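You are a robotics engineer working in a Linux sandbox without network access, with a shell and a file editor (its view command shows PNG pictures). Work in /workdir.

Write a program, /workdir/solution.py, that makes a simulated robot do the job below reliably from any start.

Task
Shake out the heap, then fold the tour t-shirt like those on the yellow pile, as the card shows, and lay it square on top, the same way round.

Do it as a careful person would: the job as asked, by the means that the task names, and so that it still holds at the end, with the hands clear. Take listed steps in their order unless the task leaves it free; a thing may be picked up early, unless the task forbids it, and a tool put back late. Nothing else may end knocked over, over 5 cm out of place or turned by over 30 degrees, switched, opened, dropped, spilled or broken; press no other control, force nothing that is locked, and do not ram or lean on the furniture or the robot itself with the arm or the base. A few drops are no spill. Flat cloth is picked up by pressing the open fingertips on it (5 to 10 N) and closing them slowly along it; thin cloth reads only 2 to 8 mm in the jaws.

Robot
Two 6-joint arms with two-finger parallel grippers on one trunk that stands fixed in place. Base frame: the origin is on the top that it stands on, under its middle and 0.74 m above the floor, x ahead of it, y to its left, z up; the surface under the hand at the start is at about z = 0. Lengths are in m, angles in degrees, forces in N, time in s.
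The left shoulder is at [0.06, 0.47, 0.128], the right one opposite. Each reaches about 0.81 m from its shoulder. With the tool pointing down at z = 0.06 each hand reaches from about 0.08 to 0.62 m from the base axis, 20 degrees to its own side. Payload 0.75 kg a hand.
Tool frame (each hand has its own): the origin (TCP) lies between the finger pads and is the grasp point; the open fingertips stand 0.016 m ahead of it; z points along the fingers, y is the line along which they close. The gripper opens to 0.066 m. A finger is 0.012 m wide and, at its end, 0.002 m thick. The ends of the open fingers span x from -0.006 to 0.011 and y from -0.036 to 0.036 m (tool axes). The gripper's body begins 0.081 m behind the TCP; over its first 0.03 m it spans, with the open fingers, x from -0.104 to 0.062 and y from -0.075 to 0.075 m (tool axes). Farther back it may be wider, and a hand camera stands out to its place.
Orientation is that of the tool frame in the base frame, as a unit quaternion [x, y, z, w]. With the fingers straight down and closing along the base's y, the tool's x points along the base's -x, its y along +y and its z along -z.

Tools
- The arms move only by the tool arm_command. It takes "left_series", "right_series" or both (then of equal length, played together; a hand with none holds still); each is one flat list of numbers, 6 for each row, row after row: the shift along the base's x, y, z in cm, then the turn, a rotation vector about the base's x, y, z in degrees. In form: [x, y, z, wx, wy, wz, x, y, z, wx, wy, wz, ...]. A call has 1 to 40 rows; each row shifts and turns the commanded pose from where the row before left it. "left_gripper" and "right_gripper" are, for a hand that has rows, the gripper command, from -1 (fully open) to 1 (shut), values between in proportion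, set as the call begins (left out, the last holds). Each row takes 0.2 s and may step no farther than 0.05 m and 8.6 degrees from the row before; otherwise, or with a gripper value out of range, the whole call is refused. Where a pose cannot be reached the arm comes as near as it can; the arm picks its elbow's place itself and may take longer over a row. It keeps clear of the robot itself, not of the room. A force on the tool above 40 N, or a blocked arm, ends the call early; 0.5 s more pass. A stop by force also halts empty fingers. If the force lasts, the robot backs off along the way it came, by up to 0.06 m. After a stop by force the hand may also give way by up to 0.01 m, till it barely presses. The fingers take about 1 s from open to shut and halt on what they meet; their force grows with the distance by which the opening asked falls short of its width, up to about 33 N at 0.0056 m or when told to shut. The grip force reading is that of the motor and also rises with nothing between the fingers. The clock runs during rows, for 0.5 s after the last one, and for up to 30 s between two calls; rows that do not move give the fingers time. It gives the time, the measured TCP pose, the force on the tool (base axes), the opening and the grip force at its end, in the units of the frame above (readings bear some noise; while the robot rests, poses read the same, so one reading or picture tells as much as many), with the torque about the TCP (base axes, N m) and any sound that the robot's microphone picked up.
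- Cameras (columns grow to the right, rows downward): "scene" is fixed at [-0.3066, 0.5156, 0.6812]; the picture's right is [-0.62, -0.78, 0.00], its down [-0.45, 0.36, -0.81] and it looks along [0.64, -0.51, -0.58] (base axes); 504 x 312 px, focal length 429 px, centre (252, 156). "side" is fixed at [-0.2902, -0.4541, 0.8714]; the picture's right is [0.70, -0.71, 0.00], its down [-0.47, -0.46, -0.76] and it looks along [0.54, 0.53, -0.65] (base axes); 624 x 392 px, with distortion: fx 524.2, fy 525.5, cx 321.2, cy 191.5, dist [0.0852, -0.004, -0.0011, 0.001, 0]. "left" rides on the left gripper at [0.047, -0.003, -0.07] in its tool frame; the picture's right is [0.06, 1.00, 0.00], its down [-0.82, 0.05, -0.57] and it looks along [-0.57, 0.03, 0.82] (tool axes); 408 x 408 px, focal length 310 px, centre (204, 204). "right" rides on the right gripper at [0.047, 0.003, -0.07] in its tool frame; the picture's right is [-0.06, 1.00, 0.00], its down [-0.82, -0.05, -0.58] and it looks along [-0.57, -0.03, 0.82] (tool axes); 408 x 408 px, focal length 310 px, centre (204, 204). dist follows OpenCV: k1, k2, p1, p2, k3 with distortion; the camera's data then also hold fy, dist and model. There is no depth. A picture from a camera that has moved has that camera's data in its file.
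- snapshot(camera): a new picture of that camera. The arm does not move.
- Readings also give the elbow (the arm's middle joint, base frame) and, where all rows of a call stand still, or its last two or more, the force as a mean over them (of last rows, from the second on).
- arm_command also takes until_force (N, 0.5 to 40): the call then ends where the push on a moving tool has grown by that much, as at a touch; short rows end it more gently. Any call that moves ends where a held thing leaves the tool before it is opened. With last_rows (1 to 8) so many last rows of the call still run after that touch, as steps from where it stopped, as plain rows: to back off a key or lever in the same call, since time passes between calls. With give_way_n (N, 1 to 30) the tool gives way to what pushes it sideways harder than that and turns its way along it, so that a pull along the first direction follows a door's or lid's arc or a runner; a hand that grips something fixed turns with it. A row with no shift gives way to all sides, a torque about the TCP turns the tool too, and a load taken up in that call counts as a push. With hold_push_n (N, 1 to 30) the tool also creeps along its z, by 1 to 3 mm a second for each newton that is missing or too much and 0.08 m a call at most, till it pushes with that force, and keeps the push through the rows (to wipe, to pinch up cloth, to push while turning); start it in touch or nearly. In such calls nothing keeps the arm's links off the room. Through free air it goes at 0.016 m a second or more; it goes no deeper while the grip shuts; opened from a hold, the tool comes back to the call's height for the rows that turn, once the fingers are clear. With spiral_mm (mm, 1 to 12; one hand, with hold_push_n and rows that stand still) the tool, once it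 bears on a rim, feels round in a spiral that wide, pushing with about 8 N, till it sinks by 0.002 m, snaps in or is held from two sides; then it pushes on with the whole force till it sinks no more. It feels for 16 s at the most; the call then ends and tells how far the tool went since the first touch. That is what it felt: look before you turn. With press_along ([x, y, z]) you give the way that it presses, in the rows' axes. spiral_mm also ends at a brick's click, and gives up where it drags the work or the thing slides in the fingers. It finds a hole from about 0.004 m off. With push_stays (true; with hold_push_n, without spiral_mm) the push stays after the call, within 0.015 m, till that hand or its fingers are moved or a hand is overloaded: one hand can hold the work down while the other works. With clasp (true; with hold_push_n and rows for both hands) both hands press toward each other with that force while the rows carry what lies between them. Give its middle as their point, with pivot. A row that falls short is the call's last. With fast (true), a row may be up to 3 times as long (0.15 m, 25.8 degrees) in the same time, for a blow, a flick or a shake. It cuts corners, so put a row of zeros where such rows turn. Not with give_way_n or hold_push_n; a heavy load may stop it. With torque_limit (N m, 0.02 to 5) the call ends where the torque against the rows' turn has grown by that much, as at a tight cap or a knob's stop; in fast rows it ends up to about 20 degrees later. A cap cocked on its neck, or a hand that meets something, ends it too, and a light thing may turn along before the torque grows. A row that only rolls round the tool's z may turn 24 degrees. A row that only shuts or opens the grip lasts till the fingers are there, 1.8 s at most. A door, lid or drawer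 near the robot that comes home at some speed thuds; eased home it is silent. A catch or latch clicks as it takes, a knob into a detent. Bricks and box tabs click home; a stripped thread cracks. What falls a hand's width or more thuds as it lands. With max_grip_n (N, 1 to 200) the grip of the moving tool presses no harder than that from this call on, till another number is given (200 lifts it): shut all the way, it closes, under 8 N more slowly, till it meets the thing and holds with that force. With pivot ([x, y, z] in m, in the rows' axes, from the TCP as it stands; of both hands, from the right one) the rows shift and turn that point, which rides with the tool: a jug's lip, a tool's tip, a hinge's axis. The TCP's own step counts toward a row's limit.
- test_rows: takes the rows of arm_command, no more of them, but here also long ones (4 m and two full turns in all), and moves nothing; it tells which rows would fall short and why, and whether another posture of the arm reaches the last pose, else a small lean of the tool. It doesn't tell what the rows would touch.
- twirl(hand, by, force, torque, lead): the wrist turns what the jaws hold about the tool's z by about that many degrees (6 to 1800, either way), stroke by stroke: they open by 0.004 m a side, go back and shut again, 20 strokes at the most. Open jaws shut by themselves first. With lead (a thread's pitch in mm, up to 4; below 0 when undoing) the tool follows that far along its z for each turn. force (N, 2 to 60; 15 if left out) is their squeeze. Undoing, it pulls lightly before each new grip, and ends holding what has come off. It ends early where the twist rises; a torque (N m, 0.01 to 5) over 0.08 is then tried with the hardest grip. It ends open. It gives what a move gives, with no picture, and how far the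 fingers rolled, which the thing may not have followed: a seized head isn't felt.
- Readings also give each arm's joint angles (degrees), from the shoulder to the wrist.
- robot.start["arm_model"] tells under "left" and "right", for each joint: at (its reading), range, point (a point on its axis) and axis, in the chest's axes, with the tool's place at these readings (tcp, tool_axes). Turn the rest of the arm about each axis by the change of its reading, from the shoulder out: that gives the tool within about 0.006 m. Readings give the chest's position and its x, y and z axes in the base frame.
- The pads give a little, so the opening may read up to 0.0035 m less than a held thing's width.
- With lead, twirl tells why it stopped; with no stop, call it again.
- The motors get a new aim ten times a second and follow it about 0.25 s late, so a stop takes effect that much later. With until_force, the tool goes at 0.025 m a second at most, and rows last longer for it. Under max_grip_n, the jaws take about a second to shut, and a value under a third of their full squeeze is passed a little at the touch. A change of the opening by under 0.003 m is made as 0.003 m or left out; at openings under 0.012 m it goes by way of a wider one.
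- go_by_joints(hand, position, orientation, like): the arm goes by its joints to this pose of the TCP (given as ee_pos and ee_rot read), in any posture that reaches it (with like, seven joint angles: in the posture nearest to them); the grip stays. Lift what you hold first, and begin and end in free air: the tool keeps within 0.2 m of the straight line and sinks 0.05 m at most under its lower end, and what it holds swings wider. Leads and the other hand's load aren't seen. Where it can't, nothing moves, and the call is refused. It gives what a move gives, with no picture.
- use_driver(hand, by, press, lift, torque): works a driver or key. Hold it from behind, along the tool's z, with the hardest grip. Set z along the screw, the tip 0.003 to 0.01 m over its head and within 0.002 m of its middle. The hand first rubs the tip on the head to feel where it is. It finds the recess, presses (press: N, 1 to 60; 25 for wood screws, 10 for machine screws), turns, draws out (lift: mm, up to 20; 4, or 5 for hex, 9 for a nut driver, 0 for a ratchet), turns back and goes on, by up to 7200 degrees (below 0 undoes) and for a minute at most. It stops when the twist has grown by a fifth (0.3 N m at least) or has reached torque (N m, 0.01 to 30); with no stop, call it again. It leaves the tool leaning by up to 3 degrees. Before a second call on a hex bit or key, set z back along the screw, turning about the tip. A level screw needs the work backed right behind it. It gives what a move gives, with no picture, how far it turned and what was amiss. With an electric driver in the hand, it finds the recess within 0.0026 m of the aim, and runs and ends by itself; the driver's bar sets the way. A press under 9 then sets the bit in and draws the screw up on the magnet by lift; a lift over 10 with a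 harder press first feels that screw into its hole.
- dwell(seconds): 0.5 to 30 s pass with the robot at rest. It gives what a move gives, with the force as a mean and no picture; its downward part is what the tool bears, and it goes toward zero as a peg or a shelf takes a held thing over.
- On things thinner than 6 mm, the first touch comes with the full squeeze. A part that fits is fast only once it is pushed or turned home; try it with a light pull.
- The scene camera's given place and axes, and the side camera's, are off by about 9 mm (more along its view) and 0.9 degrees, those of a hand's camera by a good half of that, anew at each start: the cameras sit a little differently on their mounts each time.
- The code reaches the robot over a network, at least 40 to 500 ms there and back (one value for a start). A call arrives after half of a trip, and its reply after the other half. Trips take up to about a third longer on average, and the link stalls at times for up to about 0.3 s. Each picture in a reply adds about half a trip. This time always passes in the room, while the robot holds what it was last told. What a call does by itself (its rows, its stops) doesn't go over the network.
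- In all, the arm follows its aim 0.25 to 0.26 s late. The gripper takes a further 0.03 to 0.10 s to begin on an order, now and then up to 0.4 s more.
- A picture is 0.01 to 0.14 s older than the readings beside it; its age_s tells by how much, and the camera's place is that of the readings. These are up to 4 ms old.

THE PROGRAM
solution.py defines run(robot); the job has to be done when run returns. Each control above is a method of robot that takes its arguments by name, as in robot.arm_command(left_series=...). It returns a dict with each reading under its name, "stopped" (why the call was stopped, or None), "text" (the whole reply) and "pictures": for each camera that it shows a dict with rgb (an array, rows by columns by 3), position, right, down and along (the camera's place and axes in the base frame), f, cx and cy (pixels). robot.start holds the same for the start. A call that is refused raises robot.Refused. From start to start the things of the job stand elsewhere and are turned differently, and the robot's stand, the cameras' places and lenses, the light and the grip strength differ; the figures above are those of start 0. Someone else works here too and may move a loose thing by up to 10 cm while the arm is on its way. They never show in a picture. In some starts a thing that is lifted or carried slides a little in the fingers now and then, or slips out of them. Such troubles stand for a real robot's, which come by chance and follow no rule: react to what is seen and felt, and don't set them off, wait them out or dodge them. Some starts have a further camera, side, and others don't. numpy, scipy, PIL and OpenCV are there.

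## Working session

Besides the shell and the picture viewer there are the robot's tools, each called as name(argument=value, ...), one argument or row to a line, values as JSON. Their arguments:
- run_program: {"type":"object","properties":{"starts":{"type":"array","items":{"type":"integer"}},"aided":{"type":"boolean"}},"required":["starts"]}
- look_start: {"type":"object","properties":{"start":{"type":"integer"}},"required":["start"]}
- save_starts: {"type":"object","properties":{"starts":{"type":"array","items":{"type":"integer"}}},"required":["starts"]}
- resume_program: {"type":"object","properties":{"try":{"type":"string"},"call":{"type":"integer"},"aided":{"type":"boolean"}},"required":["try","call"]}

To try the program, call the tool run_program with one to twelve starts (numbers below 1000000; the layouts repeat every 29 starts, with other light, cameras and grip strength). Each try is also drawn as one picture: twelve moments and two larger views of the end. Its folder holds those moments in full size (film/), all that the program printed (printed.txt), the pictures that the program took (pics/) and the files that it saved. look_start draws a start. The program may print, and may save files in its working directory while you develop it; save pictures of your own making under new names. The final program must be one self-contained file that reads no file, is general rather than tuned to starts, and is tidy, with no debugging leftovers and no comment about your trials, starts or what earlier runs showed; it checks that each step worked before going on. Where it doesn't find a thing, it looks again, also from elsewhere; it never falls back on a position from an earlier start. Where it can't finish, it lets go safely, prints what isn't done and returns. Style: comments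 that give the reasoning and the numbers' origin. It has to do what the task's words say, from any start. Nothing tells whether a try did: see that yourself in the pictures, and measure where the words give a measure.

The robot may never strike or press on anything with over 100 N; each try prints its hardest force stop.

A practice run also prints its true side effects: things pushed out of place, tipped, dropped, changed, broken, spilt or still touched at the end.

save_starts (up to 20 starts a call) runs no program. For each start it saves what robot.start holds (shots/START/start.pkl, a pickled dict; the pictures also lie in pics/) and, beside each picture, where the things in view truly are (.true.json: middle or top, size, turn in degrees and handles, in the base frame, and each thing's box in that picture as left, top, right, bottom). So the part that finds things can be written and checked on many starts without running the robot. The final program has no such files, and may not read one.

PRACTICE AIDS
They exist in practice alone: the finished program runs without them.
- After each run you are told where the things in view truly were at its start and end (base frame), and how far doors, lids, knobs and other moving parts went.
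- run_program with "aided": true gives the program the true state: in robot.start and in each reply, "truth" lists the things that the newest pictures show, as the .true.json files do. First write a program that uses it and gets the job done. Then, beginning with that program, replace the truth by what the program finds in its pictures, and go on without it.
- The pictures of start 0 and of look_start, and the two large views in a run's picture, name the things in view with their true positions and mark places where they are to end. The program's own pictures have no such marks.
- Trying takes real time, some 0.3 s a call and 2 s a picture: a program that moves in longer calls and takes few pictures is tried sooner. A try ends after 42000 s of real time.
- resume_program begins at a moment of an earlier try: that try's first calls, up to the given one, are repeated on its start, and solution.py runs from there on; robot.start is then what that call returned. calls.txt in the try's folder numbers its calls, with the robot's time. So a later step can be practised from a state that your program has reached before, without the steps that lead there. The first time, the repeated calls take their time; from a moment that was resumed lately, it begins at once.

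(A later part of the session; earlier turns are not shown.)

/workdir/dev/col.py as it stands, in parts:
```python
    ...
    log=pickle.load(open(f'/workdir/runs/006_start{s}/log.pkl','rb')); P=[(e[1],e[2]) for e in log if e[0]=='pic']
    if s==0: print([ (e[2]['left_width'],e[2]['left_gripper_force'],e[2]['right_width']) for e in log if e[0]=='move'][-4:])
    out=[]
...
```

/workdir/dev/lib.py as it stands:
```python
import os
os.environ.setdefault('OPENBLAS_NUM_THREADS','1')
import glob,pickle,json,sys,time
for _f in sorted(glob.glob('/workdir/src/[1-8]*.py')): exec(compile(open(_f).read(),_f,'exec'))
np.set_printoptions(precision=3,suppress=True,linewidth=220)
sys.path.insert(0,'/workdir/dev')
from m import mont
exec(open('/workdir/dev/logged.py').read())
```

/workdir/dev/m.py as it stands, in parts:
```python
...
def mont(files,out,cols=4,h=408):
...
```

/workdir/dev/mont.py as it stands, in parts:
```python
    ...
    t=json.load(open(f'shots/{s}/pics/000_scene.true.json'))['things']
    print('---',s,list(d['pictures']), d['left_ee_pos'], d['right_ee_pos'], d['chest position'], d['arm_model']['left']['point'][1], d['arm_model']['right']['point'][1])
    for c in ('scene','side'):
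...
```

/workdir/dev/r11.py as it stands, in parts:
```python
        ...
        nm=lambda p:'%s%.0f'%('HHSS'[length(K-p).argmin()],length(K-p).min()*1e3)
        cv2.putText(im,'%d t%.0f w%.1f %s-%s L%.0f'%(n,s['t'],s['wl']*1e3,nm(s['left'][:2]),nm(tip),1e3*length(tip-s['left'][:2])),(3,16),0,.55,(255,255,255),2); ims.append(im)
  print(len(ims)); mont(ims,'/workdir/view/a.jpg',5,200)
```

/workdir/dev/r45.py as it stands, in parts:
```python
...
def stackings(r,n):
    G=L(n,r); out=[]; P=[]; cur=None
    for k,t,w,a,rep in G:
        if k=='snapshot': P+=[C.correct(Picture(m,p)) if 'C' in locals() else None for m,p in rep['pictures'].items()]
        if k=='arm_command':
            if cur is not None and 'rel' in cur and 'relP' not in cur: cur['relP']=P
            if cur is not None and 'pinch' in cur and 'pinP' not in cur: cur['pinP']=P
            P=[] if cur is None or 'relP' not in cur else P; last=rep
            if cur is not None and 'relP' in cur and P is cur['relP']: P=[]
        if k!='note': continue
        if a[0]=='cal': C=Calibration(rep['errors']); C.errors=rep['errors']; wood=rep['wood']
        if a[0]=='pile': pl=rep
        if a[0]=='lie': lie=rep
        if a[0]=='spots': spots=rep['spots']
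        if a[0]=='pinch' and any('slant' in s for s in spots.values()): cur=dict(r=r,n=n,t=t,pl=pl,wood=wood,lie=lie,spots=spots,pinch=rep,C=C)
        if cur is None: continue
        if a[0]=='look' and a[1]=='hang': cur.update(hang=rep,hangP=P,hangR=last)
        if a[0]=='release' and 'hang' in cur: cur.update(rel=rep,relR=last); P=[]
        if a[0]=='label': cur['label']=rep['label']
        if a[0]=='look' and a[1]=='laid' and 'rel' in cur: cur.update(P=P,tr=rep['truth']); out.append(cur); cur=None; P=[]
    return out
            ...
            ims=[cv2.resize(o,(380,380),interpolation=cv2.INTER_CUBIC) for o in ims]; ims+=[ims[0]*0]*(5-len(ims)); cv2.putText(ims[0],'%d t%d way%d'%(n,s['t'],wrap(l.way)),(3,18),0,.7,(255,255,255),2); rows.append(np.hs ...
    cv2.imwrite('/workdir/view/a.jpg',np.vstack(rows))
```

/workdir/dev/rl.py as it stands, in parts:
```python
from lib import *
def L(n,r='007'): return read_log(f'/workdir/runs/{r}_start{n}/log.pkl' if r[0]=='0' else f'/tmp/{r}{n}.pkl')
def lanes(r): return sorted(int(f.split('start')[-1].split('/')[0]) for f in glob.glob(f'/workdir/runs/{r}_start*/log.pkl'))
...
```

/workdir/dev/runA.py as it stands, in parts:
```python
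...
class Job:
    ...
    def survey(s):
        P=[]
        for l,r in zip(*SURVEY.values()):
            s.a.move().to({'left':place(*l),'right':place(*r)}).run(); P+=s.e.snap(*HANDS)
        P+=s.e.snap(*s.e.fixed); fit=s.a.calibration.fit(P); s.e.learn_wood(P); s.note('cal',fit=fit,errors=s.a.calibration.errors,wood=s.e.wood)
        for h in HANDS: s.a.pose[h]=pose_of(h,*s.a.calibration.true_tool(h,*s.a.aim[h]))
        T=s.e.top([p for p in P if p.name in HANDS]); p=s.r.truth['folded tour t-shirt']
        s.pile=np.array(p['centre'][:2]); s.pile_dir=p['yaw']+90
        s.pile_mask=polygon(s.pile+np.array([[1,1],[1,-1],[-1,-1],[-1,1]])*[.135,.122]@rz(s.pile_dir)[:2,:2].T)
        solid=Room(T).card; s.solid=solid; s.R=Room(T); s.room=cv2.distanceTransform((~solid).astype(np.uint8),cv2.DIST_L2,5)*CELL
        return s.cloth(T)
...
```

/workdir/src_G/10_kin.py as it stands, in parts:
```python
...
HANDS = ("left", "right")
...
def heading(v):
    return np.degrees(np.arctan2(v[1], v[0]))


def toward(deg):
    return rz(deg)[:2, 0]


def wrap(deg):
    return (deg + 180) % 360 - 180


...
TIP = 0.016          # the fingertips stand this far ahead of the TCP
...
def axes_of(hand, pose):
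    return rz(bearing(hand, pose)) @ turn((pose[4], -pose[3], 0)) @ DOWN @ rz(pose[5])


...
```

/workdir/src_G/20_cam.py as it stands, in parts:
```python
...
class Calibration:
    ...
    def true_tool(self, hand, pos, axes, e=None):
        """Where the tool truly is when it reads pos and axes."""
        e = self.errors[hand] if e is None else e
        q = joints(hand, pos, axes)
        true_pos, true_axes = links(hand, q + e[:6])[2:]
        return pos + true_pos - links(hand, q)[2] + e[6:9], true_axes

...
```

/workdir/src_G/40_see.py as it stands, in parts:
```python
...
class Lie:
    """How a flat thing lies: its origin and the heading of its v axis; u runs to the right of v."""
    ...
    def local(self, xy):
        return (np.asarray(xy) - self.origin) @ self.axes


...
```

```bash
cd /workdir/dev; cat > r50.py <<'E'
from rl import *
ims=[]
for r in('010',):
    for n in lanes(r)[:7]:
        last=None
        f=open(f'/workdir/runs/{r}_start{n}/log.pkl','rb')
        while True:
            try: k,t,w,a,rep=pickle.load(f)
            except Exception: break
            if k=='arm_command': last=rep
            if k=='snapshot' and a['camera']=='right' and last and .001<last['right_width']<.0045:
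                p=last['right_ee_pos']
                if p[2]<.06 and p[0]>.4:
                    im=cv2.imdecode(rep['pictures']['right']['rgb'],1)[...,::-1][120:330,90:320].copy(); im=cv2.resize(im,None,fx=1.5,fy=1.5,interpolation=cv2.INTER_CUBIC)
                    cv2.putText(im,'%d t%.0f w%.1f'%(n,t,last['right_width']*1e3),(3,18),0,.6,(255,255,255),2); ims.append(im)
print(len(ims)); mont(ims[:18],'/workdir/view/a.jpg',6,315)
E
python3 r50.py
```

```text
16
```

View /workdir/view/a.jpg

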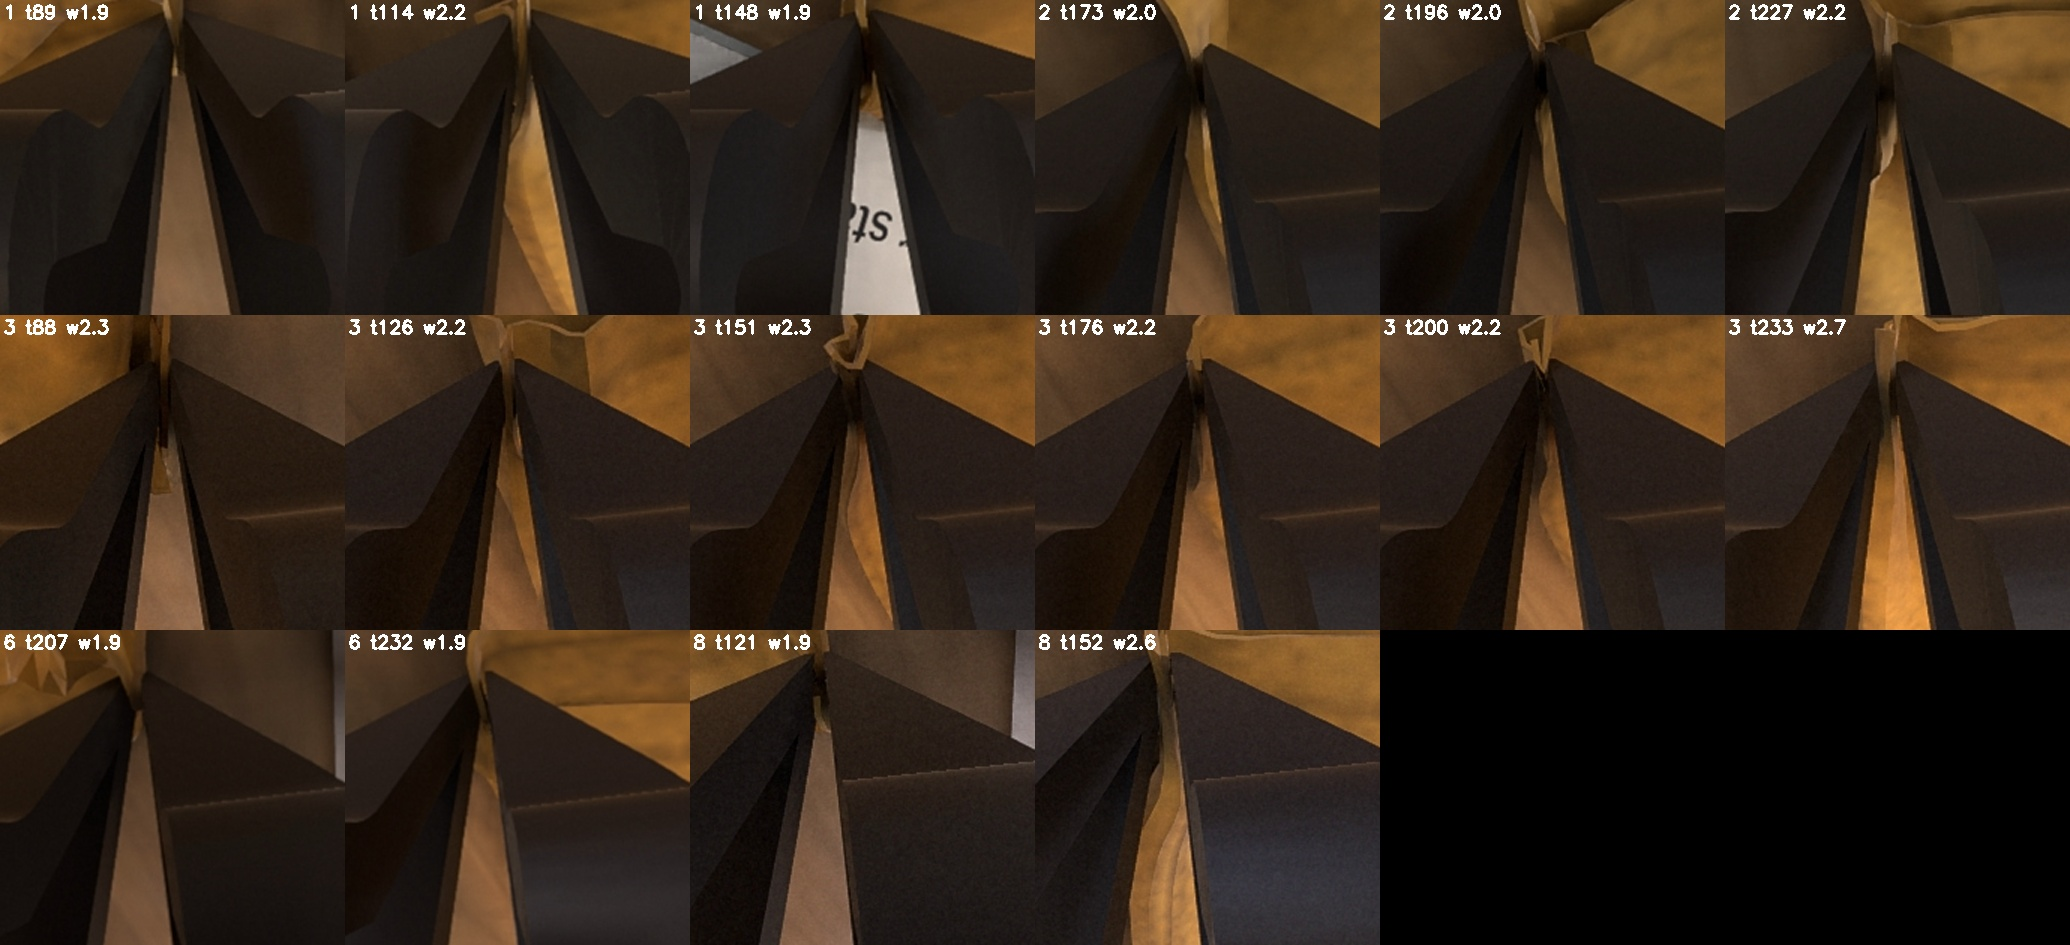

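```bash
cd /workdir/dev; cat r45.py r46.py; python3 r46.py
```

```text
# r45.py "[(round,n)..]" : every stacking: hang (fixed), release (fixed, left, right), laid (top, fixed)
from r5 import *
def gam(im): im=im[...,::-1].astype(np.float32); return (255*(im/im.max())**.7).astype(np.uint8)
def crop(p,c,r):
    u=p.project(c); k=int(r*p.lens[0,0]/length(c-p.pos)); big=cv2.copyMakeBorder(p.rgb,400,400,400,400,0); return gam(cv2.getRectSubPix(big,(2*k,2*k),(float(u[0]+400),float(u[1]+400))))
def stackings(r,n):
    G=L(n,r); out=[]; P=[]; cur=None
    for k,t,w,a,rep in G:
        if k=='snapshot': P+=[C.correct(Picture(m,p)) if 'C' in locals() else None for m,p in rep['pictures'].items()]
        if k=='arm_command':
            if cur is not None and 'rel' in cur and 'relP' not in cur: cur['relP']=P
            if cur is not None and 'pinch' in cur and 'pinP' not in cur: cur['pinP']=P
            P=[] if cur is None or 'relP' not in cur else P; last=rep
            if cur is not None and 'relP' in cur and P is cur['relP']: P=[]
        if k!='note': continue
        if a[0]=='cal': C=Calibration(rep['errors']); C.errors=rep['errors']; wood=rep['wood']
        if a[0]=='pile': pl=rep
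        if a[0]=='lie': lie=rep
        if a[0]=='spots': spots=rep['spots']
        if a[0]=='pinch' and any('slant' in s for s in spots.values()): cur=dict(r=r,n=n,t=t,pl=pl,wood=wood,lie=lie,spots=spots,pinch=rep,C=C)
        if cur is None: continue
        if a[0]=='look' and a[1]=='hang': cur.update(hang=rep,hangP=P,hangR=last)
        if a[0]=='release' and 'hang' in cur: cur.update(rel=rep,relR=last); P=[]
        if a[0]=='label': cur['label']=rep['label']
        if a[0]=='look' and a[1]=='laid' and 'rel' in cur: cur.update(P=P,tr=rep['truth']); out.append(cur); cur=None; P=[]
    return out
if __name__=='__main__':
    rows=[]
    for r,n in eval(sys.argv[1]):
        for s in stackings(r,n):
            l=Lie(s['pl']['origin'],s['pl']['way']); c=np.r_[l.origin,.05]; ims=[]
            ims+=[crop(p,np.r_[l.place((0,-.12)),.17],.19) for p in s['hangP'] if p.name=='side']
            ims+=[crop(p,np.r_[l.place((0,.05)),.07],.16) for p in s['relP'] if p.name=='side']+[gam(p.rgb)[::-1,::-1] for p in s['relP'] if p.name in HANDS]
            im,q=topview(dict(s,spots={}),(c[0]+.16,c[1]+.16,c[0]-.16,c[1]-.16),.0008,.065); w,h,_=s['pl']['size']; cv2.polylines(im,[np.array([q(p) for p in l.place(np.array([[1,1],[1,-1],[-1,-1],[-1,1]])*(w/2,h/2))])],True,(255,255,255),1); ims.append(im)
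            ims=[cv2.resize(o,(380,380),interpolation=cv2.INTER_CUBIC) for o in ims]; ims+=[ims[0]*0]*(5-len(ims)); cv2.putText(ims[0],'%d t%d way%d'%(n,s['t'],wrap(l.way)),(3,18),0,.7,(255,255,255),2); rows.append(np.hstack(ims[:5]))
    cv2.imwrite('/workdir/view/a.jpg',np.vstack(rows))
from r45 import *
rows=[]
for r in('022','024'):
  for n in lanes(r):
    for s in stackings(r,n):
        l=Lie(s['pl']['origin'],s['pl']['way']); o=[]; H=s['pl']['size'][2]; d={}
        for h in HANDS:
            R=s['relR']; p,A=s['C'].true_tool(h,np.array(R[h+'_ee_pos']),Rotation.from_quat(R[h+'_ee_rot']).as_matrix()); tip=p+TIP*A[:,2]; z=np.r_[A[:2,2]@l.axes,A[2,2]]; y=np.r_[A[:2,1]@l.axes,A[2,1]]; y*=np.sign(y[1])
            pc=s['rel']['pose'][h]; tc=pc[:3]+TIP*axes_of(h,pc)[:,2]
            o.append('%s tip%s cmd%s back%.0f side%.0f y%s'%(h[0],(np.r_[l.local(tip[:2]),tip[2]-H]*1e3).round().astype(int).tolist(),(np.r_[l.local(tc[:2]),tc[2]-H]*1e3).round().astype(int).tolist(),np.degrees(np.arctan2(-z[1],-z[2])),np.degrees(np.arcsin(z[0])),y.round(2).tolist()))
        t=s['tr']; hang=np.mean([Lie(*s['lie']['lie']).local(sp['inner'])[1] for sp in s['spots'].values()])
        print(n,'way%.0f'%wrap(l.way),'pile',l.origin.round(2),'size%.0f hang%.0f op%.0f'%(s['lie']['size']*1e3,hang*1e3,s['spots']['left']['opening']*1e3),'neck',(np.r_[l.local(t['neck'][:2]),t['neck'][2]-.041]*1e3).round().astype(int).tolist(),'top%.0f'%(t['top_z']*1e3-41),'print',(l.local(s['label'][:2])*1e3-l.local(s['pl']['label'][:2])*1e3).round() if s['label'] is not None else None); print('     ',*o)
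58 way14 pile [ 0.06 -0.23] size244 hang180 op57 neck [5, 93, 20] top42 print [18. -6.]
      l tip[-61, 70, 33] cmd[-60, 68, 35] back47 side24 y[0.19, 0.72, -0.66] r tip[60, 61, 26] cmd[59, 68, 24] back48 side-27 y[-0.15, 0.72, -0.68]
73 way14 pile [ 0.12 -0.2 ] size255 hang168 op66 neck [25, 93, 15] top52 print [18. 10.]
      l tip[-60, 55, 35] cmd[-59, 55, 37] back48 side24 y[0.16, 0.71, -0.68] r tip[60, 52, 25] cmd[59, 55, 20] back48 side-26 y[-0.17, 0.71, -0.68]
82 way14 pile [ 0.16 -0.21] size253 hang171 op66 neck [8, 99, 5] top40 print [ 8. -4.]
      l tip[-63, 56, 31] cmd[-59, 58, 39] back48 side24 y[0.17, 0.72, -0.67] r tip[58, 52, 28] cmd[59, 59, 24] back48 side-26 y[-0.17, 0.71, -0.68]
84 way7 pile [ 0.17 -0.24] size250 hang175 op66 neck [8, 94, 2] top37 print [5. 6.]
      l tip[-63, 51, 34] cmd[-59, 62, 40] back50 side36 y[0.25, 0.75, -0.62] r tip[58, 56, 26] cmd[59, 62, 20] back47 side-21 y[-0.13, 0.71, -0.69]
93 way5 pile [ 0.17 -0.2 ] size250 hang173 op66 neck [7, 92, 2] top47 print [7. 2.]
      l tip[-64, 61, 30] cmd[-59, 66, 39] back47 side27 y[0.19, 0.74, -0.65] r tip[59, 58, 25] cmd[59, 66, 24] back48 side-21 y[-0.15, 0.71, -0.69]
94 way-9 pile [ 0.12 -0.23] size259 hang171 op66 neck [9, 43, 30] top72 print [18. 15.]
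      l tip[-62, 60, 29] cmd[-59, 65, 40] back43 side45 y[0.22, 0.85, -0.48] r tip[61, 65, 26] cmd[59, 65, 25] back47 side-21 y[-0.1, 0.71, -0.7]
97 way-18 pile [ 0.18 -0.2 ] size255 hang169 op66 neck [22, 108, 2] top44 print [30. 22.]
      l tip[-59, 56, 30] cmd[-60, 63, 36] back27 side52 y[0.14, 0.95, -0.29] r tip[63, 57, 28] cmd[59, 63, 24] back47 side-20 y[-0.13, 0.72, -0.69]
97 way-18 pile [ 0.18 -0.2 ] size257 hang170 op66 neck [10, 54, 32] top74 print [19. 14.]
      l tip[-58, 57, 27] cmd[-60, 63, 35] back27 side52 y[0.14, 0.95, -0.3] r tip[61, 59, 28] cmd[59, 63, 23] back47 side-20 y[-0.14, 0.71, -0.68]
99 way26 pile [ 0.19 -0.25] size253 hang170 op66 neck [10, 99, 4] top44 print [5. 9.]
      l tip[-59, 61, 37] cmd[-59, 62, 42] back47 side24 y[0.18, 0.72, -0.67] r tip[58, 56, 25] cmd[59, 62, 21] back49 side-25 y[-0.17, 0.7, -0.69]
100 way-12 pile [ 0.18 -0.2 ] size249 hang174 op66 neck [18, 84, 15] top56 print [12.  5.]
      l tip[-60, 58, 33] cmd[-59, 68, 40] back36 side48 y[0.19, 0.9, -0.39] r tip[58, 63, 25] cmd[58, 68, 17] back48 side-20 y[-0.15, 0.7, -0.7]
103 way2 pile [ 0.1  -0.21] size252 hang173 op66 neck [5, 109, 22] top50 print [-2. 28.]
      l tip[-62, 64, 29] cmd[-60, 66, 29] back47 side24 y[0.15, 0.72, -0.68] r tip[59, 66, 26] cmd[59, 66, 24] back48 side-24 y[-0.14, 0.71, -0.69]
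110 way5 pile [ 0.11 -0.19] size253 hang171 op66 neck [-8, 100, 5] top44 print [ 6. 17.]
      l tip[-64, 56, 30] cmd[-59, 64, 38] back47 side24 y[0.17, 0.72, -0.67] r tip[62, 58, 25] cmd[59, 64, 24] back48 side-26 y[-0.18, 0.72, -0.67]
112 way22 pile [ 0.18 -0.25] size250 hang174 op66 neck [12, 107, 6] top42 print [8. 5.]
      l tip[-57, 64, 35] cmd[-59, 65, 45] back47 side24 y[0.18, 0.72, -0.67] r tip[57, 59, 25] cmd[59, 65, 23] back49 side-25 y[-0.18, 0.71, -0.68]
115 way-2 pile [ 0.15 -0.17] size247 hang172 op64 neck [3, 95, 4] top61 print [19.  8.]
      l tip[-53, 64, 27] cmd[-49, 68, 33] back46 side29 y[0.19, 0.76, -0.63] r tip[71, 63, 27] cmd[70, 68, 23] back47 side-20 y[-0.13, 0.71, -0.69]
```

```bash
cd /workdir/dev; python3 r45.py "[('024',94),('024',97),('024',100),('024',103)]"; cp ../view/a.jpg ../view/b.jpg;  python3 r45.py "[('024',93),('024',99),('024',110),('024',112),('024',115)]"
```

```text
(no output)
```

View /workdir/view/b.jpg

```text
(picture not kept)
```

View /workdir/view/a.jpg

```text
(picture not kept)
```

```bash
cd /workdir/dev; cat > r51.py <<'E'
from r45 import *
first=1
for r in('022','024'):
  for n in lanes(r):
    for s in stackings(r,n):
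        t=s['tr']; T=s['pl']['truth']; p=[v for k,v in T.items() if k.startswith('folded')][0]
        if first: print(t,p); first=0
        l=Lie(s['pl']['origin'],s['pl']['way']); pt=Lie(np.array(p['centre'][:2]),p['yaw_deg']+90 if 'yaw_deg' in p else l.way)
        o=[]
        for h in HANDS:
            R=s['hangR']; q,A=s['C'].true_tool(h,np.array(R[h+'_ee_pos']),Rotation.from_quat(R[h+'_ee_rot']).as_matrix()); tip=q+TIP*A[:,2]; z=np.r_[A[:2,2]@l.axes,A[2,2]]
            pin=s['pinch']['pose'][h]; B=axes_of(h,pin); bl=Lie(*s['lie']['lie']); sk=wrap(2*(heading(B[:,1])-bl.way))/2; sl=sk-np.degrees(np.arcsin(B[:2,2]@toward(bl.way+90)))
            o.append('%s %s side%.0f slant%.0f'%(h[0],(np.r_[l.local(tip[:2]),tip[2]]*1e3).round().astype(int).tolist(),np.degrees(np.arcsin(z[0])),sl))
        print(n,'way %.0f'%wrap(l.way),'pile err',(pt.local(l.origin)*1e3).round(),'%.1f'%wrap(l.way-pt.way),'| shirt',(pt.local(t['centre'][:2])*1e3).round(),(np.array(t['size'])*1e3).round(),'%.0f'%(wrap(4*(t['yaw_deg']-pt.way))/4) if 'yaw_deg' in t else '','|',*o)
E
python3 r51.py
```

```text
{'name': 'tour t-shirt', 'centre': [0.049, -0.239, 0.057], 'corners': [[0.172, -0.298, 0.066], [0.129, -0.12, 0.055], [-0.078, -0.189, 0.05], [-0.019, -0.359, 0.047]], 'top_z': 0.083, 'own_corners': [[0.136, -0.201, 0.052], [0.166, -0.236, 0.051], [0.042, -0.206, 0.056], [0.094, -0.276, 0.051]], 'lies_open': 0.24, 'neck': [0.152, -0.214, 0.061]} {'name': 'folded tour t-shirt', 'centre': [0.061, -0.228, 0.031], 'size': [0.215, 0.244, 0.021], 'yaw': -74.0, 'tilt': 0, 'foot_top_z': [0.021, 0.041]}Traceback (most recent call last):
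  File "/workdir/dev/r51.py", line 14, in <module>
    print(n,'way %.0f'%wrap(l.way),'pile err',(pt.local(l.origin)*1e3).round(),'%.1f'%wrap(l.way-pt.way),'| shirt',(pt.local(t['centre'][:2])*1e3).round(),(np.array(t['size'])*1e3).round(),'%.0f'%(wrap(4*(t['yaw_deg']-pt.way))/4) if 'yaw_deg' in t else '','|',*o)
                                                                                                                                                                     ~^^^^^^^^
KeyError: 'size'
```

```bash
cd /workdir/dev; python3 - <<'E'
s=open('r51.py').read()
s=s.replace("p['yaw_deg']+90 if 'yaw_deg' in p else l.way","p['yaw']+90").replace("if first: print(t,p); first=0","K=pt=None")
s=s.replace("""(np.array(t['size'])*1e3).round(),'%.0f'%(wrap(4*(t['yaw_deg']-pt.way))/4) if 'yaw_deg' in t else '',""","sorted((pt.local(np.array(t['corners'])[:,:2])*1e3).round().astype(int).tolist(),key=lambda c:(c[1]>0,c[0])),")
open('r51.py','w').write(s)
E
python3 r51.py
```

```text
58 way 14 pile err [ 3. -1.] -2.4 | shirt [  7. -15.] [[-76, -123], [104, -113], [-85, 95], [98, 87]] | l [-61, -122, 252] side27 slant-47 r [62, -120, 261] side-21 slant30
73 way 14 pile err [3. 0.] -1.6 | shirt [ 12. -13.] [[-74, -112], [106, -120], [-62, 95], [103, 82]] | l [-60, -122, 232] side24 slant-53 r [64, -119, 249] side-25 slant36
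82 way 14 pile err [1. 4.] -2.0 | shirt [  4. -15.] [[-83, -121], [107, -115], [-81, 96], [94, 88]] | l [-59, -122, 231] side29 slant-52 r [64, -122, 247] side-22 slant36
84 way 7 pile err [ 2. -4.] -2.0 | shirt [ -2. -23.] [[-90, -133], [99, -120], [-83, 86], [99, 88]] | l [-58, -127, 233] side37 slant-52 r [64, -120, 254] side-22 slant30
93 way 5 pile err [4. 1.] -1.9 | shirt [  4. -17.] [[-87, -111], [112, -97], [-88, 91], [93, 85]] | l [-60, -118, 237] side27 slant-52 r [59, -120, 253] side-22 slant52
94 way -9 pile err [2. 1.] -2.4 | shirt [14. -4.] [[-87, -107], [115, -105], [-81, 91], [84, 111]] | l [-63, -117, 233] side35 slant-53 r [63, -113, 249] side-20 slant36
97 way -18 pile err [3. 3.] -2.4 | shirt [19. -2.] [[-60, -109], [128, -93], [-69, 101], [110, 111]] | l [-60, -120, 238] side34 slant-53 r [61, -115, 251] side-21 slant36
97 way -18 pile err [3. 3.] -2.4 | shirt [17. -8.] [[-67, -115], [123, -74], [-66, 74], [80, 110]] | l [-61, -117, 240] side34 slant-53 r [61, -114, 253] side-20 slant42
99 way 26 pile err [5. 1.] -2.4 | shirt [ -2. -10.] [[-113, -111], [90, -103], [-92, 96], [103, 96]] | l [-60, -120, 230] side36 slant-52 r [56, -135, 221] side-44 slant30
100 way -12 pile err [ 3. -2.] -1.9 | shirt [  8. -11.] [[-98, -108], [113, -104], [-75, 95], [106, 88]] | l [-61, -118, 239] side33 slant-53 r [59, -111, 262] side-20 slant52
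103 way 2 pile err [ 2. -0.] -1.9 | shirt [-5. -3.] [[-118, -105], [88, -118], [-91, 97], [111, 99]] | l [-56, -118, 248] side27 slant-52 r [60, -111, 252] side-23 slant30
110 way 5 pile err [3. 3.] -1.9 | shirt [ 1. -7.] [[-87, -114], [105, -94], [-88, 96], [93, 92]] | l [-58, -117, 239] side24 slant-47 r [61, -113, 253] side-24 slant52
112 way 22 pile err [-0. -5.] -2.0 | shirt [ -3. -12.] [[-101, -106], [79, -117], [-70, 108], [99, 94]] | l [-56, -124, 233] side35 slant-52 r [57, -142, 214] side-39 slant36
115 way -2 pile err [ 4. -5.] -3.0 | shirt [ -0. -16.] [[-71, -119], [108, -43], [-79, 73], [92, 92]] | l [-51, -114, 237] side24 slant-52 r [70, -112, 247] side-24 slant30
```

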